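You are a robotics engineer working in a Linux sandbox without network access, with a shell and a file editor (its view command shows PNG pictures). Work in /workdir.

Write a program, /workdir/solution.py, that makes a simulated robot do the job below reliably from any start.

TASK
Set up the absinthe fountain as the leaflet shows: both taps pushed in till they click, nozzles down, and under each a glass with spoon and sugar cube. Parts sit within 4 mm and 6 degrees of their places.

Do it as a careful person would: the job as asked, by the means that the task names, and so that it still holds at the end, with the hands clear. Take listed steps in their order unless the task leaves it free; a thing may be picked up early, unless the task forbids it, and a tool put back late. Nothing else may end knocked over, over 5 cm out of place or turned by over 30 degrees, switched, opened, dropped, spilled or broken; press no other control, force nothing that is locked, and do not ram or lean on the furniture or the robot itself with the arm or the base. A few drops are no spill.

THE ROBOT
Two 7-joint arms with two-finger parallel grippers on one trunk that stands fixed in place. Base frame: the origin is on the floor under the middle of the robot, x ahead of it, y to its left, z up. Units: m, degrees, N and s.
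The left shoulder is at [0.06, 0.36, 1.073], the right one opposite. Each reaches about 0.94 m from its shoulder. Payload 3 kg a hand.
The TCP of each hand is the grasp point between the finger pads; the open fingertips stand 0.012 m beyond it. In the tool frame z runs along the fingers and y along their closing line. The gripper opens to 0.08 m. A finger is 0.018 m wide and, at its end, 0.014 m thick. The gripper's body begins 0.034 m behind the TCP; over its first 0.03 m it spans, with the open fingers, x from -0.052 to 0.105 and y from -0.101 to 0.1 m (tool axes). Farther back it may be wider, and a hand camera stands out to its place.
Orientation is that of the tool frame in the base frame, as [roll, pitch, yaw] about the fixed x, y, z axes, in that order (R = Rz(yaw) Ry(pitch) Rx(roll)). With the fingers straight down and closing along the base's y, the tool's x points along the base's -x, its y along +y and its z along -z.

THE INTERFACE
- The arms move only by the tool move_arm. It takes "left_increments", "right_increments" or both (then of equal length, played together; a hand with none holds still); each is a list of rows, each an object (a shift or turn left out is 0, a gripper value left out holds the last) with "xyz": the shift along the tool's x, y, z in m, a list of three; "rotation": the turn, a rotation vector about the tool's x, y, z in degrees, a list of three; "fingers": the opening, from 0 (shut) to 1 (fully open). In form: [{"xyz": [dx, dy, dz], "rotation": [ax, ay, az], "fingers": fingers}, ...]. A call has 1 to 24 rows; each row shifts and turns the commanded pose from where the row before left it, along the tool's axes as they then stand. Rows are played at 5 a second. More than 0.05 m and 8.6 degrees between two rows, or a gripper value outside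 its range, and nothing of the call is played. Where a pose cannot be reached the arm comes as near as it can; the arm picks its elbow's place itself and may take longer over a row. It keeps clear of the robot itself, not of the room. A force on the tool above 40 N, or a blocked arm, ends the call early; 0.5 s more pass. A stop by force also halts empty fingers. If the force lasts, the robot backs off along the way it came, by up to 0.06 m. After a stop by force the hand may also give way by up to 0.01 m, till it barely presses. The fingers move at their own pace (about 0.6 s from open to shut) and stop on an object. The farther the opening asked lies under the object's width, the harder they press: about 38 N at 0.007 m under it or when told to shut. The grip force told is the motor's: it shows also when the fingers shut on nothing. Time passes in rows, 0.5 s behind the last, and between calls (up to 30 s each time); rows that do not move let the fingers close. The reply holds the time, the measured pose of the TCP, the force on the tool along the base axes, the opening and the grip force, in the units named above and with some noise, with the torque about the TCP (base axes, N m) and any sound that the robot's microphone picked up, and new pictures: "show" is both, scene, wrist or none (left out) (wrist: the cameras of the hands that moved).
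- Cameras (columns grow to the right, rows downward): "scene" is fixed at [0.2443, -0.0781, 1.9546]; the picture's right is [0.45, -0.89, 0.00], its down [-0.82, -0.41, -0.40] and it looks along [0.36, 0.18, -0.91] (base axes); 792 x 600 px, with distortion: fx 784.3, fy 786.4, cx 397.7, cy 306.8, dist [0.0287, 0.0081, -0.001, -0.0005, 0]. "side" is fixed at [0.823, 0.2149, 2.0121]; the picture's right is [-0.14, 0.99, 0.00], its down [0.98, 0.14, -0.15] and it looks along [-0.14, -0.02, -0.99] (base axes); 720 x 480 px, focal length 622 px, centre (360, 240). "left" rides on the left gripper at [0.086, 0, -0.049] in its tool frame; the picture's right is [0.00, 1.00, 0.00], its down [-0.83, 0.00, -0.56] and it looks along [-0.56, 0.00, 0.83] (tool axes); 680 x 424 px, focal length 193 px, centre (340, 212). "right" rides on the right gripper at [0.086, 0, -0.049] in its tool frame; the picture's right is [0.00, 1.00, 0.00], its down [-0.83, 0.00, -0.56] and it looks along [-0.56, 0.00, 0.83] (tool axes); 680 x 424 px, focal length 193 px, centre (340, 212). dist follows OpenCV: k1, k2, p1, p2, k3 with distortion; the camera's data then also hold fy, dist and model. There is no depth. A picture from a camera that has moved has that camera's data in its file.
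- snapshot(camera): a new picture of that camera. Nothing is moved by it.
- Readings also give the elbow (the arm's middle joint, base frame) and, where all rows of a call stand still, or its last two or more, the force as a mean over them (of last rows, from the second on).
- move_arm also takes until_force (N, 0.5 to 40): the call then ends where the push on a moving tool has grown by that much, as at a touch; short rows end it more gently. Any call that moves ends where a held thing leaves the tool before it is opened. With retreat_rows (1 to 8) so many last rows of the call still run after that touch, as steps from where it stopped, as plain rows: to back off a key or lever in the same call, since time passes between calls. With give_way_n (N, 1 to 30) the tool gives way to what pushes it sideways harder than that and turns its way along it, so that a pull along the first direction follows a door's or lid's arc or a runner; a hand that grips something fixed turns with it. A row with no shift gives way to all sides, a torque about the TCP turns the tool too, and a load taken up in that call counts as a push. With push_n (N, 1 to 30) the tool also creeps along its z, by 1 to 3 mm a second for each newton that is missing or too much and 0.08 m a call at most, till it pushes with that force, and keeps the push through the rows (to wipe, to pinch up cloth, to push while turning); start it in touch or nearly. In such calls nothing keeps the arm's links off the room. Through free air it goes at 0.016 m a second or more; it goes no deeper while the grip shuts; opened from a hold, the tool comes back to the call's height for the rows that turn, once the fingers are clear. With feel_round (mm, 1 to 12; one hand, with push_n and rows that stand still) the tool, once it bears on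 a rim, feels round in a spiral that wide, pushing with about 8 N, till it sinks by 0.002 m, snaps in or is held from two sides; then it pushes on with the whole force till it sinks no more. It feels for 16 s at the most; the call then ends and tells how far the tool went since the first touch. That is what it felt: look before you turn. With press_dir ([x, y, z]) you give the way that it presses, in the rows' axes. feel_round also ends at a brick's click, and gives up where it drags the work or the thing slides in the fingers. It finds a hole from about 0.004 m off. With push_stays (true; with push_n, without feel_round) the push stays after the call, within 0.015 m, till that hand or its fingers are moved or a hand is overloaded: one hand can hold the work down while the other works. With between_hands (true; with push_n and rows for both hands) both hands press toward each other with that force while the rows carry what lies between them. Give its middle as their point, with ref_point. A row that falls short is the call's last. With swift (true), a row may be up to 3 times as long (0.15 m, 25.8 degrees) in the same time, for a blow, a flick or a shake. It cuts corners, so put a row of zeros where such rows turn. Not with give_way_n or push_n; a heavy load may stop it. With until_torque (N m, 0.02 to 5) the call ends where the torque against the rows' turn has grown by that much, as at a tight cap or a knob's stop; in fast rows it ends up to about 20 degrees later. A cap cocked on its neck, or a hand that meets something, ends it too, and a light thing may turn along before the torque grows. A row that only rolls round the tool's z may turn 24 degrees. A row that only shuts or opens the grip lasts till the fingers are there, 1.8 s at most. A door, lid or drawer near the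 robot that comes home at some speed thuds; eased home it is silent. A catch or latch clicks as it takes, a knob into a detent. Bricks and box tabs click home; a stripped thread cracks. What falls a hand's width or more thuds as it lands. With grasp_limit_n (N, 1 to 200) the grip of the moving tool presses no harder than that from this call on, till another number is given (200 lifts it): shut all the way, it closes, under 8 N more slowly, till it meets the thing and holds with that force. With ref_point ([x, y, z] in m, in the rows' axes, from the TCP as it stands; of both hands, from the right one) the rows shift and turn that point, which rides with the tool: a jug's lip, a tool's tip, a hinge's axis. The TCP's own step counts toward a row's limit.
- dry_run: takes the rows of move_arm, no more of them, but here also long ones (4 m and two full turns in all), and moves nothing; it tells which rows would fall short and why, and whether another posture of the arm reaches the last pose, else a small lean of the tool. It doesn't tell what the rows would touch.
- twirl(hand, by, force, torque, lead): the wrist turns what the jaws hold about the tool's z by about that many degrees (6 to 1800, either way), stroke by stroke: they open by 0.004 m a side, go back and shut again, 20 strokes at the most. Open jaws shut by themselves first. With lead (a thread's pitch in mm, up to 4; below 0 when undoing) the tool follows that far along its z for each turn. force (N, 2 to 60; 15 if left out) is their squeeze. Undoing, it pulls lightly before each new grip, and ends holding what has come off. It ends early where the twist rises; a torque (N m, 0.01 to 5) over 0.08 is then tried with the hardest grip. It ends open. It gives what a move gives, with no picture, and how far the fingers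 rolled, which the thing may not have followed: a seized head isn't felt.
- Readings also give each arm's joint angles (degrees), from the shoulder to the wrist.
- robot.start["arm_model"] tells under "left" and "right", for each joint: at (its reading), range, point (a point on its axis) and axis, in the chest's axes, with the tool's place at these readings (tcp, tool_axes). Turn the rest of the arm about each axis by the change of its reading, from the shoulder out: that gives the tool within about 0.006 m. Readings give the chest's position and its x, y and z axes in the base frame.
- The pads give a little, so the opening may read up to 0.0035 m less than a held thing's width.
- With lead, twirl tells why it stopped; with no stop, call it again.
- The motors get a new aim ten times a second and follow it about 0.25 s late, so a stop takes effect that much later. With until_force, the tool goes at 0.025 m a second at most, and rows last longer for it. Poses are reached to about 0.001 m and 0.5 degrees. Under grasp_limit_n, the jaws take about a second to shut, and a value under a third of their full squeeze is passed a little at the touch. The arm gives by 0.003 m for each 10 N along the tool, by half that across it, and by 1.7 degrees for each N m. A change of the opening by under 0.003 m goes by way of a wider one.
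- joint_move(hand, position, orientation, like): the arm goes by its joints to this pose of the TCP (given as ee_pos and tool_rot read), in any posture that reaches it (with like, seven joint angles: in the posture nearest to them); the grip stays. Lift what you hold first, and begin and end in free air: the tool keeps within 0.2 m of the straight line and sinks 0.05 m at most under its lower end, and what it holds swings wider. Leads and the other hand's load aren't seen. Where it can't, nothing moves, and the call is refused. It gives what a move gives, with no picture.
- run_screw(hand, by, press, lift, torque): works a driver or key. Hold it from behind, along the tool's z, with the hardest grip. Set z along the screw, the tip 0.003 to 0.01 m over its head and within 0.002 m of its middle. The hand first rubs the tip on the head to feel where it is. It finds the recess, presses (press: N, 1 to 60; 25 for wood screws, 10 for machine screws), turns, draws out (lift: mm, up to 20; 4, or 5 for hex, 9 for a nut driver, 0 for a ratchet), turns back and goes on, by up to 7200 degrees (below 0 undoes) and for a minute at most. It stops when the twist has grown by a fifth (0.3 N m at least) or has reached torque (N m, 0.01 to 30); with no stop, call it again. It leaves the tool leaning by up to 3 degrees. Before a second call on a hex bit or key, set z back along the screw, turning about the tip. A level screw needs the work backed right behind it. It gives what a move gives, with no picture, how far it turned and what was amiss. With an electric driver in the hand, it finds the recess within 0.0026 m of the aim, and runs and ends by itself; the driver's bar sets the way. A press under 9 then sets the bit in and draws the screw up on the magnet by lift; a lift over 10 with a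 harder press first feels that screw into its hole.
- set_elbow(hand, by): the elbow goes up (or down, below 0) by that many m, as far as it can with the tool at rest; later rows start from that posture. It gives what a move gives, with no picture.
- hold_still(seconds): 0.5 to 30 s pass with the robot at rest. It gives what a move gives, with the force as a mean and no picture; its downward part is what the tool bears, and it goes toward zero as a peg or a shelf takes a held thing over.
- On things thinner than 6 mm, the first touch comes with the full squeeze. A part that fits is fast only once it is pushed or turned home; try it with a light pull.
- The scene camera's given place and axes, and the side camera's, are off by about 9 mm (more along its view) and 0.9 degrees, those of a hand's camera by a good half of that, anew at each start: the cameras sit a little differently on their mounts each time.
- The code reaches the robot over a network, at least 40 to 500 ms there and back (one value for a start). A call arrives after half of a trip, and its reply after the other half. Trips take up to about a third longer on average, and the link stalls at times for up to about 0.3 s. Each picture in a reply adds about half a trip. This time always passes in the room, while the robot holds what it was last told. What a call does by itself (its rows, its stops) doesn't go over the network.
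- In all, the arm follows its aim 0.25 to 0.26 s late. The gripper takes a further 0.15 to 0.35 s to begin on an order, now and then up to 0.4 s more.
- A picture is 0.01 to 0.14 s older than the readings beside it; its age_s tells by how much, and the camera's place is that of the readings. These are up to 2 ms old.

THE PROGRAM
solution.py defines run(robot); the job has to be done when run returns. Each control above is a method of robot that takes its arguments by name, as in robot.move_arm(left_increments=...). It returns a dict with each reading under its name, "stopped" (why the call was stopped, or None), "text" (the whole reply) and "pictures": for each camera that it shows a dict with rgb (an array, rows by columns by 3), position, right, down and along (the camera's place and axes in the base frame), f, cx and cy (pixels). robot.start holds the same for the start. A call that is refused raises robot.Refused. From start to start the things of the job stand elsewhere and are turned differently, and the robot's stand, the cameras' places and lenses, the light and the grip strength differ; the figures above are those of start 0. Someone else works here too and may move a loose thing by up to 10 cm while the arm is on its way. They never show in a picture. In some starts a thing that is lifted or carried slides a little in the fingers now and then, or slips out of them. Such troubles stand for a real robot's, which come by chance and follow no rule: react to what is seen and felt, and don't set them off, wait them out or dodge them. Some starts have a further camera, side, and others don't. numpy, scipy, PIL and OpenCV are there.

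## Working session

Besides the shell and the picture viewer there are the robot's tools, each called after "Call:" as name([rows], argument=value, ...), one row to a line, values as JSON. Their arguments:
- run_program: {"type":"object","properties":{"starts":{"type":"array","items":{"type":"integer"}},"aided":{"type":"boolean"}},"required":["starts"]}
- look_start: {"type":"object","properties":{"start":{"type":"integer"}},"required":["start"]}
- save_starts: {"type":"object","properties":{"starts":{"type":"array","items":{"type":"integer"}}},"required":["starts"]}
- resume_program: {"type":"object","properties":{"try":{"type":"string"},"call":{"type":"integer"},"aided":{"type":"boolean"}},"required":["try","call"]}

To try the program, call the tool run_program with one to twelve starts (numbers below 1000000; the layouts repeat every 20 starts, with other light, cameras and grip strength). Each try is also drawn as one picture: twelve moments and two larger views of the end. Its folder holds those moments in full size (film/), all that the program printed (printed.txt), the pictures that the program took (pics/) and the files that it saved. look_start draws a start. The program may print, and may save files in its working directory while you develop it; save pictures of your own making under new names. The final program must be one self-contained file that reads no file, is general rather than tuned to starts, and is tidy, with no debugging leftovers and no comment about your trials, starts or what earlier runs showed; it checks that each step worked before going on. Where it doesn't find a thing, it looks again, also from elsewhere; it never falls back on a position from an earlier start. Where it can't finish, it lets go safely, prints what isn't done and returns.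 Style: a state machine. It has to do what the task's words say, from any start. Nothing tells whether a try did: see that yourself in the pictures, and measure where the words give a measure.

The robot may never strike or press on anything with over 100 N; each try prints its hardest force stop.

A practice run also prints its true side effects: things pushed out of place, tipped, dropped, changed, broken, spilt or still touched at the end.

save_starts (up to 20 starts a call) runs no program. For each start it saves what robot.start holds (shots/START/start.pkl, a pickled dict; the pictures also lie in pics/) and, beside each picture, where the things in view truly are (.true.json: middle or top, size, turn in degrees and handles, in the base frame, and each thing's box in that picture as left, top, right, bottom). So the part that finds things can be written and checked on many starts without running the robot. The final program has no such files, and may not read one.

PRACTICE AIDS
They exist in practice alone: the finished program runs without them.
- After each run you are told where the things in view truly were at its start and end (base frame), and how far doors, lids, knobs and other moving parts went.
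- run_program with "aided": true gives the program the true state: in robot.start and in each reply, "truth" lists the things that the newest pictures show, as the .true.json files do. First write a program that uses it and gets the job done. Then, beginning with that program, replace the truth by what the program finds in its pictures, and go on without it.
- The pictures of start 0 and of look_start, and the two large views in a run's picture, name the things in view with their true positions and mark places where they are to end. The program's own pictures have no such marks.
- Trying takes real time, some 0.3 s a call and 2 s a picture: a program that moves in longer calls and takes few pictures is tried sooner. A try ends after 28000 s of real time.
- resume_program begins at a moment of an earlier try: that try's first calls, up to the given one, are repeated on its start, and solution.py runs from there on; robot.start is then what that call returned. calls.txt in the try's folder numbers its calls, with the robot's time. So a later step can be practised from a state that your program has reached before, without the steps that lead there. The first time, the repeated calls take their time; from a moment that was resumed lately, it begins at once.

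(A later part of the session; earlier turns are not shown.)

View /tmp/a.png

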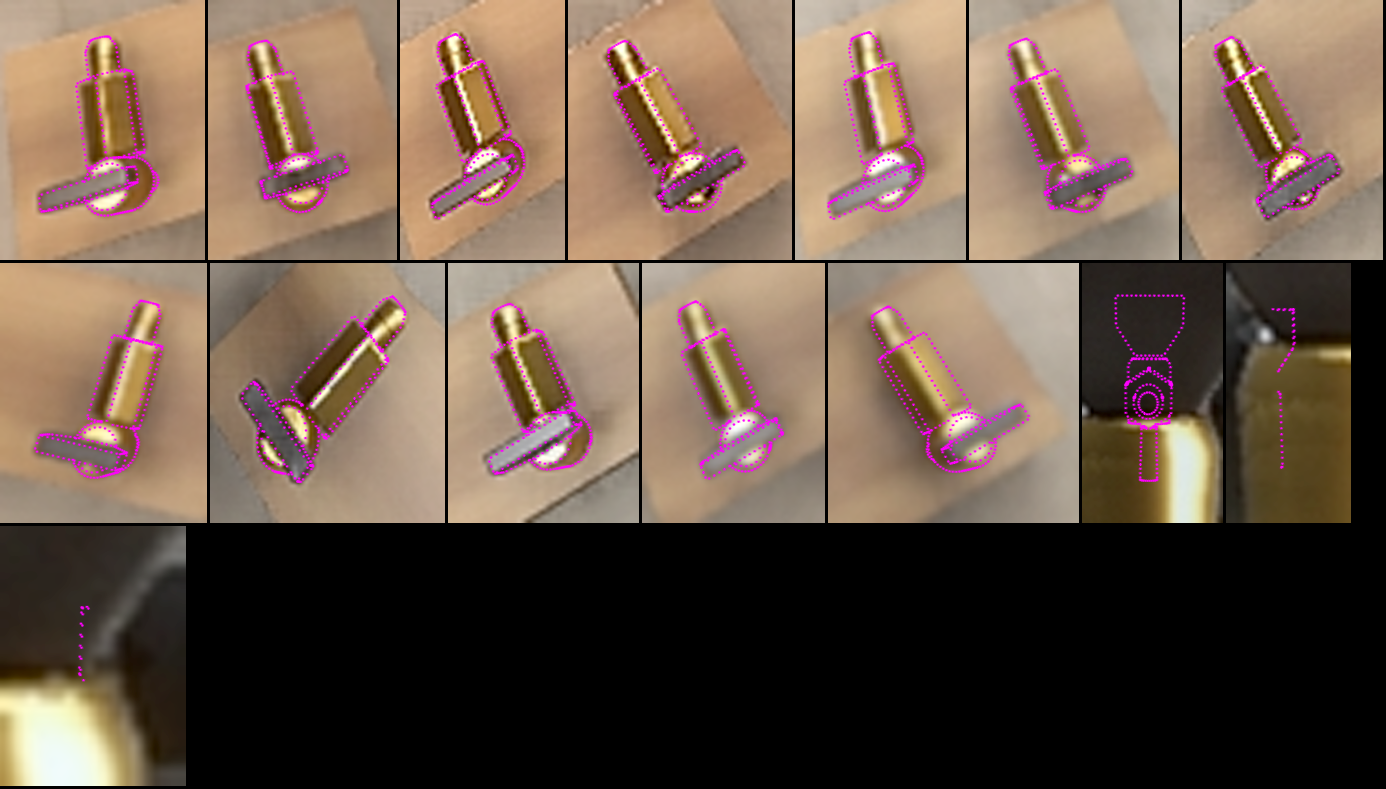

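```bash
cd /workdir; ls; wc -l src/*.py dev/*.py; cat src/a_head.py src/b_parts.py
```

```text
dev
geo.py
pics
runs
shots
solution.py
src
start0
truthlib.py
   104 src/a_head.py
   256 src/b_parts.py
   195 src/c_vision.py
   130 src/d_survey.py
    81 src/d_tfind.py
   223 src/e_arm.py
   211 src/f_plan.py
   209 src/f_steps.py
   153 src/g_hand.py
   360 src/h_job.py
    48 dev/ba0.py
    32 dev/bench.py
    59 dev/dv.py
    16 dev/e1.py
    10 dev/e2.py
    14 dev/e3.py
    46 dev/e4.py
    30 dev/e5.py
    18 dev/findtest.py
    19 dev/handov.py
    34 dev/iktest.py
    17 dev/kin0.py
    48 dev/lg.py
    48 dev/opt.py
    16 dev/ov1.py
    25 dev/plantest.py
    27 dev/rect.py
    10 dev/show.py
    79 dev/spy.py
    51 dev/xlib.py
    27 dev/y1.py
    34 dev/y2.py
    21 dev/y3.py
    20 dev/y4.py
  2671 total
"""Set up the absinthe fountain as its leaflet shows.

The hand cameras are calibrated on a short survey of the table, and the parts
are found by fitting their outlines to the pictures. A state machine then takes
them in the leaflet's order: plan, look, grip, carry, seat, let go, check.
Lengths are in metres, except for the shapes of the parts, which are in mm.
"""
import copy
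import itertools
from dataclasses import dataclass, field, replace
from enum import Enum
from functools import cache, cached_property

import cv2
import numpy as np
from scipy import ndimage, signal
from scipy.optimize import least_squares
from scipy.spatial import ConvexHull
from scipy.spatial.distance import cdist
from scipy.spatial.transform import Rotation

MM = 1e-3
HANDS = ("left", "right")


# ---------------------------------------------------------------- poses

def pose(position=(0, 0, 0), turn=(0, 0, 0)):
    """A 4 x 4 pose from a position and a rotation vector in degrees."""
    result = np.eye(4)
    result[:3, :3] = Rotation.from_rotvec(turn, degrees=True).as_matrix()
    result[:3, 3] = position
    return result


def upright(position, yaw=0.0):
    return pose(position, (0, 0, yaw))


def tool_pose(position, azimuth=0.0, lean=0.0, flipped=False):
    """Fingers down, leaning toward the azimuth; the camera trails unless flipped."""
    down = np.diag([1.0, -1, -1, 1] if flipped else [-1.0, 1, -1, 1])
    return upright(position, azimuth) @ pose(turn=(0, -lean, 0)) @ down


def shifted(frame, shift):
    result = frame.copy()
    result[..., :3, 3] += shift
    return result


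def raised(frame, height):
    return shifted(frame, (0, 0, height))


def inverse(frame):
    return np.linalg.inv(frame)


def carry(frame, points):
    return points @ frame[:3, :3].T + frame[:3, 3]


def unit(vectors):
    return vectors / np.maximum(np.linalg.norm(vectors, axis=-1, keepdims=True), 1e-12)


def wrap(angle, period=360.0):
    return (angle + period / 2) % period - period / 2


def yaw_of(frame):
    return np.degrees(np.arctan2(frame[1, 0], frame[0, 0]))


def tilt_of(frame):
    return np.degrees(np.arccos(np.clip(frame[2, 2], -1, 1)))


def turn_between(first, second):
    """The rotation vector (degrees, base axes) that takes one pose to another."""
    return Rotation.from_matrix(second[:3, :3] @ first[:3, :3].T).as_rotvec(degrees=True)


def gap(first, second):
    """Distance and angle between two poses."""
    return np.linalg.norm(second[:3, 3] - first[:3, 3]), np.linalg.norm(turn_between(first, second))


def nudged(frame, shift, turn):
    """A pose shifted along the base axes and turned about its own origin."""
    result = pose(frame[:3, 3] + shift, turn)
    result[:3, :3] = result[:3, :3] @ frame[:3, :3]
    return result


def between(first, second, count):
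    """Evenly spaced poses after the first, up to the second."""
    shares = np.arange(1, count + 1)[:, None] / count
    frames = shifted(np.tile(first, (count, 1, 1)), shares * (second[:3, 3] - first[:3, 3]))
    frames[:, :3, :3] = Rotation.from_rotvec(shares * turn_between(first, second), degrees=True).as_matrix() @ first[:3, :3]
    return frames


# ---------------------------------------------------------------- shapes of the parts

def lathe(profile, x=0.0, sides=40):
    """Corners of a solid turned about a vertical axis, from (radius, height) pairs."""
    angles = np.linspace(0, 2 * np.pi, sides, endpoint=False)
    return np.array([(x + r * np.cos(a), r * np.sin(a), z) for r, z in profile for a in angles])


def spindle(profile, z=0.0, sides=24):
    """The same about a level axis along x, from (radius, x) pairs."""
    return lathe(profile, sides=sides)[:, [2, 1, 0]] + (0, 0, z)


def block(layers, x=0.0, y=0.0, corner=0.0):
    """Corners of a stack of rectangles, from (half length, half width, height) layers."""
    arc = np.linspace(0, np.pi / 2, 9 if corner else 1)
    return np.array([(x + sx * (a - corner + corner * np.cos(t)), y + sy * (b - corner + corner * np.sin(t)), z)
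                     for a, b, z in layers for t in arc for sx in (-1, 1) for sy in (-1, 1)])


def slab(half_length, half_width, height, corners):
    """Corners of a slab whose two ends are rounded by different radii."""
    layers = [(half_length, half_width, 0), (half_length, half_width, height)]
    first, second = (block(layers, corner=corner) for corner in corners)
    return np.vstack([first[first[:, 0] < 0], second[second[:, 0] > 0]])


def plate(outline, thickness):
    """Corners of a flat piece that is symmetric about the x axis."""
    return np.array([(x, side * y, z) for x, y in outline for side in (-1, 1) for z in (0, thickness)])


class Piece:
    """A convex piece with sample points along its edges.

    Its weight says how well those edges show; with none it only hides what is behind it.
    """

    def __init__(self, corners, weight=1.0, hides=True):
        corners = np.unique(corners.round(6), axis=0) * MM
        hull = ConvexHull(corners)
        self.corners, self.hides = corners, hides
        self.planes = np.unique(hull.equations.round(6), axis=0)
        self.middle = corners.mean(0)
        self.reach = np.linalg.norm(corners - self.middle, axis=1).max()
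        rows = []
        for face, k in itertools.product(range(len(hull.simplices)), range(3)):
            other = hull.neighbors[face, k]
            normals = hull.equations[[face, other], :3]
            if other < face or normals[0] @ normals[1] > 0.9999 or not weight:
                continue
            start, end = corners[np.delete(hull.simplices[face], k)]
            length = np.linalg.norm(end - start)
            count = int(np.ceil(length / (1.6 * MM)))
            for share in (np.arange(count) + 0.5) / count:
                rows.append(np.r_[start + share * (end - start), (end - start) / count, normals.ravel(), weight])
        self.samples = np.array(rows).reshape(-1, 13)

    def covers(self, points, eye, margin):
        """Which of the points lie behind this piece, grown by the margin, for an eye."""
        sight = unit(points - eye)
        near = np.linalg.norm(np.cross(sight, self.middle - eye), axis=1) < self.reach + margin
        outside = points[near] @ self.planes[:, :3].T + self.planes[:, 3] - margin
        slope = (eye - points[near]) @ self.planes[:, :3].T
        crossing = -outside / np.where(np.abs(slope) < 1e-9, 1e-9, slope)
        enter = np.where(slope < 0, crossing, 0).max(1, initial=0)
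        leave = np.where(slope >= 0, crossing, 1).min(1, initial=1)
        near[near] = enter < leave
        return near


def hoop(radius, z, x=0.0, weight=1.0):
    """Edge samples of a level circle that shows from every side."""
    count = int(2 * np.pi * radius / 1.6)
    points = lathe([(radius, z)], x, count) * MM
    steps = (np.roll(points, -1, 0) - np.roll(points, 1, 0)) / 2
    return np.c_[points, steps, np.tile((0, 0, 1, 0, 0, -1, weight), (count, 1))]


def bead(radius, z, half_width, half_height, x=0.0, weight=1.0):
    """Edge samples of a level ring with an oval section, which shows only its outline."""
    found = []
    for angle in np.radians(np.arange(0, 360, 30)):
        samples = hoop(radius + half_width * np.cos(angle), z + half_height * np.sin(angle), x, weight)
        outward = unit(np.cross(samples[:, 3:6], (0, 0, 1)))
        for columns, face in ((slice(6, 9), angle - np.pi / 12), (slice(9, 12), angle + np.pi / 12)):
            samples[:, columns] = unit(outward * np.cos(face) / half_width + (0, 0, np.sin(face) / half_height))
        found.append(samples)
    return np.vstack(found)


@dataclass(eq=False)
class Kind:
    """What all parts of one kind share.

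    period:  the turn after which it looks the same (0 for a round part)
    guises:  into how many turns that are hard to tell apart the period divides
    stands:  the heights over the table at which its origin may be found
    level:   the height of the level edges by which it is searched for
    convincing: the score from which a find is believed
    tint:    the colour that it has at its marks
    bulk:    (x, half length, half width, corner radius, bottom, top) prisms to keep clear of
    """
    name: str
    pieces: list
    period: float
    level: float
    bulk: list
    hoops: list = field(default_factory=list)
    tint: str = ""
    marks: list = field(default_factory=list)
    stands: tuple = (0,)
    guises: int = 1
    convincing: float = 0.24

    def __post_init__(self):
        self.samples = np.vstack([piece.samples for piece in self.pieces] + self.hoops)
        self.corners = np.vstack([piece.corners for piece in self.pieces])
        self.marks = np.array(self.marks) * MM
        self.middle = (self.corners.min(0) + self.corners.max(0)) / 2
        self.reach = np.linalg.norm(self.corners - self.middle, axis=1).max()

    def covers(self, points, eye, margin):
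        hidden = np.zeros(len(points), bool)
        for piece in self.pieces:
            if piece.hides:
                hidden[~hidden] = piece.covers(points[~hidden], eye, margin)
        return hidden

    def outline(self, eye):
        """Points, steps along the edge and weights of the edges that an eye sees."""
        points, first, second = self.samples[:, :3], self.samples[:, 6:9], self.samples[:, 9:12]
        faces_first = np.einsum("ij,ij->i", eye - points, first) > 0
        faces_second = np.einsum("ij,ij->i", eye - points, second) > 0
        rim = faces_first != faces_second
        crease = faces_first & faces_second & (np.einsum("ij,ij->i", first, second) < 0.65)
        shown = np.flatnonzero(rim | crease)
        shown = shown[~self.covers(points[shown], eye, -0.3 * MM)]
        return points[shown], self.samples[shown, 3:6], self.samples[shown, 12] * np.where(rim[shown], 1, 0.5)


def prism_distance(points, half_x, half_y, corner, bottom, top):
    dx, dy = np.abs(points[:, 0]) - half_x + corner, np.abs(points[:, 1]) - half_y + corner
    flat = np.hypot(np.maximum(dx, 0), np.maximum(dy, 0)) + np.minimum(np.maximum(dx, dy), 0) - corner
    dz = np.maximum(bottom - points[:, 2], points[:, 2] - top)
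    return np.hypot(np.maximum(flat, 0), np.maximum(dz, 0)) + np.minimum(np.maximum(flat, dz), 0)


def column(radius, bottom, top, x=0.0):
    return x, radius, radius, radius, bottom, top


RING = 97.0         # from the middle of the base to a glass, and to the nozzle above it
SOCKET_HEIGHT = 58.6
SOCKET_MOUTH = 66.0

BASE = Kind(
    "base",
    [Piece(slab(145, 65, 16, (32, 50)), 0.4), Piece(block([(11.5, 7, 16), (11.5, 7, 35), (9, 4.5, 40)]))],
    period=360, guises=2, convincing=0.29, level=16, bulk=[(0, 145, 65, 32, 0, 18), (0, 12, 7, 0, 16, 40)],
    hoops=[hoop(radius, 18, x) for radius in (30.5, 34) for x in (-RING, RING)],
    tint="green", marks=[(x, y, 16) for x in (-120, -45, 45, 120) for y in (-45, 45)])
STEM = Kind(
    "stem",
    [Piece(lathe([(27, 0), (18, 28), (9, 37)])), Piece(lathe([(9, 37), (8.5, 111)])),
     Piece(lathe([(9, 70), (12, 77), (9, 84)])), Piece(lathe([(8.5, 111), (20, 122), (20, 125)])),
     Piece(block([(11, 6.5, 125), (11, 6.5, 142), (9.5, 5, 145)]), 2)],
    period=180, guises=9, level=125,
    bulk=[column(27, 0, 35), column(12, 35, 112), column(20, 112, 125), (0, 11, 7, 0, 125, 145)],
    tint="brass", marks=[(0, 0, 137)])
GLOBE = Kind(
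    "globe",
    [Piece(lathe([(26, 0), (21, 24)]), 0.5),
     Piece(lathe([(21, 24), (44, 37), (50, 46), (50, 90), (44, 104), (27, 123)]), 0.4, hides=False),
     Piece(lathe([(29, 125), (29, 135)]))]
    + [Piece(spindle([(9, side * 50), (9, side * SOCKET_MOUTH)], SOCKET_HEIGHT), 2) for side in (-1, 1)],
    period=180, level=135,
    bulk=[column(26, 0, 26), column(42, 26, 36), column(50, 36, 102), column(41, 102, 115), column(30, 115, 135),
          (0, SOCKET_MOUTH, 9, 0, 48, 66)],
    tint="brass", marks=[(side * 58, 0, SOCKET_HEIGHT) for side in (-1, 1)])
BASKET = Kind(
    "basket",
    [Piece(lathe([(19, 0), (24, 7), (24, 65)])), Piece(lathe([(28.5, 65), (28.5, 77)]))],
    period=0, level=77, bulk=[column(24, 0, 65), column(29, 65, 77)], hoops=[hoop(22.5, 77)],
    tint="pale", marks=[(x, y, 40) for x, y in ((-12, 0), (12, 0), (0, -12), (0, 12))])
LID = Kind(
    "lid",
    [Piece(lathe([(20, 0), (21, 7)]), 0.5), Piece(lathe([(30, 7), (30, 10), (18, 16), (4, 19)])),
     Piece(lathe([(4, 19), (4, 26)])), Piece(lathe([(5, 26), (8.5, 29), (8.5, 38), (4.5, 43)]), 2)],
    period=0, level=10, bulk=[column(21, 0, 7), column(30, 7, 14), column(18, 14, 19), column(9, 19, 43)],
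    tint="brass", marks=[(0, 0, 34)])
GLASS = Kind(
    "glass",
    [Piece(lathe([(27, 0), (27, 3)]), hides=False), Piece(lathe([(15, 50), (28.5, 94)]), 0.4),
     Piece(lathe([(12, 24), (19, 30), (19, 42), (15, 50)]), 0.2),
     Piece(lathe([(30, 95), (30, 99)]), hides=False)],
    period=0, level=99,
    bulk=[column(27, 0, 5), column(20, 5, 62), column(25, 62, 80), column(30, 80, 99)], hoops=[hoop(27, 99)],
    tint="green", marks=lathe([(28.5, 97)], sides=16))
SPOON = Kind(
    "spoon",
    [Piece(plate([(46, 0), (28, 12.5), (8, 17.5), (-18, 17), (-40, 4)], 2)),
     Piece(plate([(-28, 4), (-97, 5), (-102, 0)], 2))],
    period=360, level=2, stands=(17, 0), convincing=0.38, bulk=[(2, 44, 18, 17, 0, 2), (-70, 32, 5, 0, 0, 2)],
    tint="pale", marks=[(x, 0, 2) for x in (-78, -53, -21, -1, 19)])
CUBE = Kind(
    "cube", [Piece(block([(8, 8, 0), (8, 8, 16)]))],
    period=90, level=16, stands=(0, 4), convincing=0.38, bulk=[(0, 8, 8, 0, 0, 16)], tint="pale", marks=[(0, 0, 12)])
TAP = Kind(
    "tap",
    [Piece(lathe([(7.5, -10), (7.5, 9), (6, 11)], sides=24)),
     Piece(block([(3, 5, 11), (3, 12, 20), (3, 12, 29)]), 1.5),
     Piece(spindle([(8.1, 7), (8.1, 31.5)], sides=6)),
     Piece(spindle([(4.6, 31.5), (4.6, 40.5), (3, 43.5)])),
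     Piece(lathe([(4, -30), (4, -10)], sides=24))],
    period=360, level=4, stands=(36,),
    bulk=[column(8, -10, 11), (0, 3, 12, 0, 11, 29), (19, 12.5, 7, 0, -8, 8), (37, 6.5, 5, 0, -5, 5),
          column(4, -30, -10)],
    tint="brass", marks=[(x, 0, 0) for x in (0, 12, 24, 36)])
TAP_BLOCK = Kind(
    "tap block", [Piece(block([(85, 32, 0), (85, 32, 26)]))],
    period=180, level=26, convincing=0.37, bulk=[(0, 85, 32, 0, 0, 26)],
    tint="wood", marks=[(x, y, 26) for x in (-75, -20, 20, 75) for y in (-22, 22)])
SPOON_REST = Kind(
    "spoon rest",
    [Piece(block([(55, 40, 0), (55, 40, 4)]))] + [Piece(block([(55, 4, 4), (55, 4, 17)], y=y)) for y in (-34, 34)],
    period=180, level=17, bulk=[(0, 55, 40, 0, 0, 17)],
    tint="wood", marks=[(x, y, 10) for x in (-8, 8) for y in (-34, -15, 15, 34)])
DISH = Kind(
    "dish", [Piece(block([(62.5, 32.5, 0), (62.5, 32.5, 9)], corner=10), hides=False)],
    period=180, level=9, bulk=[(0, 63, 33, 10, 0, 9)],
    tint="dark", marks=[(x, y, 5) for x in (-45, 0, 45) for y in (-18, 18)])

FINGER = Kind(
    "finger",
    [Piece(block([(9, 7, -9), (9, 7, 12)], y=7), 0),
     Piece(np.vstack([block([(9, 6, -5)], y=9), block([(11, 9, -34)], y=18)]), 0)],
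    period=360, level=0, bulk=[])


@dataclass(eq=False)
class Part:
    kind: Kind
    frame: np.ndarray
    placed: bool = False

    @property
    def position(self):
        return self.frame[:3, 3]

    def distance(self, points):
        """How far points are outside its bulk."""
        local = carry(inverse(self.frame), points) / MM
        return np.min([prism_distance(local - (x, 0, 0), *shape) for x, *shape in self.kind.bulk], axis=0) * MM
```

```bash
cd /workdir; cat src/c_vision.py
```

```text
# ---------------------------------------------------------------- seeing

CAMERA_MOUNT = np.array([[0, -0.8272, -0.5619, 0.0861],
                         [1, 0, 0, 0],
                         [0, -0.5619, 0.8272, -0.0495],
                         [0, 0, 0, 1]])
CAMERA_MOUNT[:3, :3] = Rotation.from_matrix(CAMERA_MOUNT[:3, :3]).as_matrix()


def sample(image, pixels):
    """Bilinear samples of an image at an array of (column, row) positions."""
    flat = pixels.reshape(-1, 2).astype(np.float32)
    padded = np.pad(flat, ((0, -len(flat) % 256 + 256), (0, 0))).reshape(-1, 256, 2)
    values = cv2.remap(image, padded, None, cv2.INTER_LINEAR, borderMode=cv2.BORDER_REPLICATE)
    return values.reshape(-1, *image.shape[2:])[:len(flat)].reshape(pixels.shape[:-1] + image.shape[2:])


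class View:
    """One picture of a hand camera, with the place of the camera and of the hand."""

    def __init__(self, hand, picture, tool, opening, correction, load=None):
        self.hand, self.rgb, self.tool, self.opening, self.load = hand, picture["rgb"], tool, opening, load
        self.focal = picture["f"]
        self.centre = np.array([picture["cx"], picture["cy"]]) - 0.5
        self.frame = tool @ CAMERA_MOUNT @ correction
        self.colour = cv2.GaussianBlur(self.rgb.astype(np.float32), (0, 0), 0.6)
        shade = self.colour.mean(2, keepdims=True)
        stressed = shade + 2 * (self.colour - shade)
        light = cv2.GaussianBlur(shade, (0, 0), 5)[..., None] + 25
        self.slopes = [cv2.Sobel(stressed, cv2.CV_32F, *order, scale=0.125) / light for order in ((1, 0), (0, 1))]

    @property
    def eye(self):
        return self.frame[:3, 3]

    def moved_to(self, tool):
        """The same camera on the hand at another pose, to tell what it would see."""
        view, change = copy.copy(self), tool @ inverse(self.tool)
        view.tool, view.frame = tool, change @ self.frame
        view.load = self.load and Part(self.load.kind, change @ self.load.frame)
        return view

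    @cached_property
    def open_sight(self):
        """A picture that is 0 where the hand itself is in the way, else 1."""
        height, width = self.rgb.shape[:2]
        pixels = np.stack(np.meshgrid(np.arange(1.5, width, 4), np.arange(1.5, height, 4)), -1)
        hidden = self.hidden(self.eye + self.rays(pixels.reshape(-1, 2)), []).reshape(pixels.shape[:2])
        return cv2.resize(np.float32(~ndimage.binary_dilation(hidden)), (width, height))

    @cached_property
    def tints(self):
        """How well each pixel fits each tint, from 0 to 1, taking the table as grey."""
        shade = self.colour.mean(2)
        hues = self.colour / (shade[..., None] + 5)
        bright = (shade > np.percentile(shade, 60)) & (shade < 250) & (self.open_sight > 0.5)
        red, green, blue = np.moveaxis(hues / np.median(hues[bright], axis=0), -1, 0)
        contrast = np.log((shade + 10) / (cv2.medianBlur(shade.astype(np.uint8), 41) + 10.0))
        found = {"brass": (green - blue - 0.2) * 4, "green": (green - red - 0.05) * 6, "wood": (red - blue - 0.2) * 5,
                 "pale": (contrast - 0.05) * 5, "dark": (-contrast - 0.1) * 4}
        return {name: np.clip(image, 0, 1).astype(np.float32) for name, image in found.items()}

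    @cached_property
    def grain(self):
        """The products of the slopes, summed over the colours."""
        u, v = self.slopes
        return np.dstack([(u * u).mean(2), (u * v).mean(2), (v * v).mean(2)])

    def project(self, points):
        """Pixels of points, and whether they lie in the picture."""
        local = (points - self.eye) @ self.frame[:3, :3]
        pixels = self.centre + self.focal * local[..., :2] / np.maximum(local[..., 2:], 1e-3)
        limit = np.array(self.rgb.shape[1::-1]) - 4
        return pixels, (local[..., 2] > 0.01) & (pixels > 3).all(-1) & (pixels < limit).all(-1)

    def rays(self, pixels):
        local = np.c_[(pixels - self.centre) / self.focal, np.ones(len(pixels))]
        return unit(local @ self.frame[:3, :3].T)

    def fingers(self):
        return [Part(FINGER, self.tool @ upright((0, 0, 0), yaw) @ pose((0, self.opening / 2, 0))) for yaw in (0, 180)]

    def hidden(self, points, others):
        """Which points are behind other parts, the fingers or the gripper's body."""
        local = carry(inverse(self.tool), points)
        eye = carry(inverse(self.tool), self.eye)
        hidden = (local[:, 2] - eye[2]) < 0.17 * (eye[0] - local[:, 0])
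        sight = unit(points - self.eye)
        for part in self.fingers() + list(others):
            middle = carry(part.frame, part.kind.middle) - self.eye
            near = ~hidden & (np.linalg.norm(np.cross(sight, middle), axis=1) < part.kind.reach + 2 * MM)
            if near.any():
                back = inverse(part.frame)
                margin = 1.2 * MM if part.kind is FINGER else 0.3 * MM
                hidden[near] = part.kind.covers(carry(back, points[near]), carry(back, self.eye), margin)
        return hidden

    def edge_strength(self, pixels, normals):
        """The change of colour across an edge with these normals, less that along it."""
        gx, gy = (sample(slope, pixels) for slope in self.slopes)
        nx, ny = normals[..., :1], normals[..., 1:]
        across = np.sqrt(((gx * nx + gy * ny) ** 2).mean(-1))
        along = np.sqrt(((gx * ny - gy * nx) ** 2).mean(-1))
        return np.maximum(across - along, 0)


class Edges:
    """The outline of a part in some views, and the edges of the pictures on both sides of it."""

    STEP = 0.5

    def __init__(self, kind, frame, views, others, span):
        self.offsets = np.arange(-span, span + self.STEP / 2, self.STEP)
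        found = [self.in_view(kind, frame, view, others) for view in views]
        self.strength, self.motion, self.weights = (np.concatenate(column) for column in zip(*found))
        self.votes = self.strength / (self.strength + 0.04)

    def in_view(self, kind, frame, view, others):
        points, steps, weights = kind.outline(carry(inverse(frame), view.eye))
        points, steps = carry(frame, points), steps @ frame[:3, :3].T
        pixels, inside = view.project(points)
        along = view.project(points + steps)[0] - pixels
        lengths = np.linalg.norm(along, axis=1)
        keep = np.flatnonzero(inside)
        stride = max(1, int(1.5 / np.median(lengths[keep]))) if len(keep) else 1
        keep = keep[::stride]
        load = [view.load] if view.load and view.load.kind is not kind else []
        keep = keep[~view.hidden(points[keep], [*others, *load])]
        points, pixels = points[keep], pixels[keep]
        normals = unit(along[keep])[:, ::-1] * (1, -1)
        strength = view.edge_strength(pixels[:, None] + self.offsets[:, None] * normals[:, None], normals[:, None])
        depth = (points - view.eye) @ view.frame[:3, 2]
        slant = np.einsum("ij,ij->i", normals, pixels - view.centre)
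        by_shift = (np.c_[view.focal * normals, -slant] / depth[:, None]) @ view.frame[:3, :3].T
        by_turn = np.radians(np.cross(points - frame[:3, 3], by_shift))
        return strength, np.c_[by_shift * MM, by_turn], weights[keep] * np.minimum(lengths[keep], 4) * stride

    def support(self, moves):
        """How well the pictures bear out the outline after each of these moves (mm, degrees)."""
        index = np.rint((moves @ self.motion.T - self.offsets[0]) / self.STEP).astype(int)
        votes = self.votes[np.arange(len(self.votes)), np.clip(index, 0, len(self.offsets) - 1)]
        return np.where((index >= 0) & (index < len(self.offsets)), votes, self.votes.mean()) @ self.weights

    def match(self):
        """From 0 to 1: how much more edge there is on the outline than beside it."""
        on = self.votes[:, np.abs(self.offsets) <= 0.5].max(1)
        beside = self.votes[:, np.abs(self.offsets) >= 2.5].mean(1)
        return (on - beside) @ self.weights / (self.weights.sum() + 15)

    def peaks(self, expected, width):
        """The offset of the likeliest edge at each sample, and the trust in it."""
        middle = self.strength[:, 1:-1]
        tops = (middle >= self.strength[:, :-2]) & (middle > self.strength[:, 2:])
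        nearness = np.exp(-0.5 * ((self.offsets[1:-1] - expected[:, None]) / width) ** 2)
        merit = tops * self.votes[:, 1:-1] * nearness
        rows, best = np.arange(len(merit)), merit.argmax(1)
        before, top, after = (self.strength[rows, best + k] for k in range(3))
        fraction = np.clip(0.5 * (before - after) / np.minimum(before - 2 * top + after, -1e-9), -0.5, 0.5)
        return self.offsets[best + 1] + self.STEP * fraction, merit[rows, best] * self.weights

    def settle(self, freedom, start):
        """The move, as shares of the freedoms, that lays the outline on the nearest edges."""
        motion, shares = self.motion @ freedom.T, start
        for width in (1.5, 1.2, 1.0, 0.8, 0.8):
            offsets, trust = self.peaks(motion @ shares, width)
            information = motion.T @ (trust[:, None] * motion) + 2 * np.eye(len(shares))
            shares = np.linalg.solve(information, motion.T @ (trust * offsets) + 2 * start)
        return shares


def level_freedom(kind, shift, turn):
    """The moves (mm, degrees) open to a part that stands on something level."""
    return np.array([[shift, 0, 0, 0, 0, 0], [0, shift, 0, 0, 0, 0]] + [[0, 0, 0, 0, 0, turn]] * bool(kind.period))


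def fit(kind, frame, views, others, freedom, steps=7, span=12):
    """Move a part within its freedoms onto the edges; gives its pose and the match."""
    def moved(frame, shares):
        move = shares @ freedom
        return nudged(frame, move[:3] * MM, move[3:])

    edges = Edges(kind, frame, views, others, span)
    if edges.weights.sum() < 10:
        return frame, 0.0
    trials = np.array(list(itertools.product(np.linspace(-1, 1, steps), repeat=len(freedom))))
    best = trials[np.argmax(edges.support(trials @ freedom) * (1 - 0.02 * (trials ** 2).sum(1)))]
    frame = moved(frame, best)
    for _ in range(2):
        edges = Edges(kind, frame, views, others, 5)
        if edges.weights.sum() < 10:
            return frame, 0.0
        frame = moved(frame, edges.settle(freedom, np.zeros(len(freedom))))
    return frame, Edges(kind, frame, views, others, 5).match()
```

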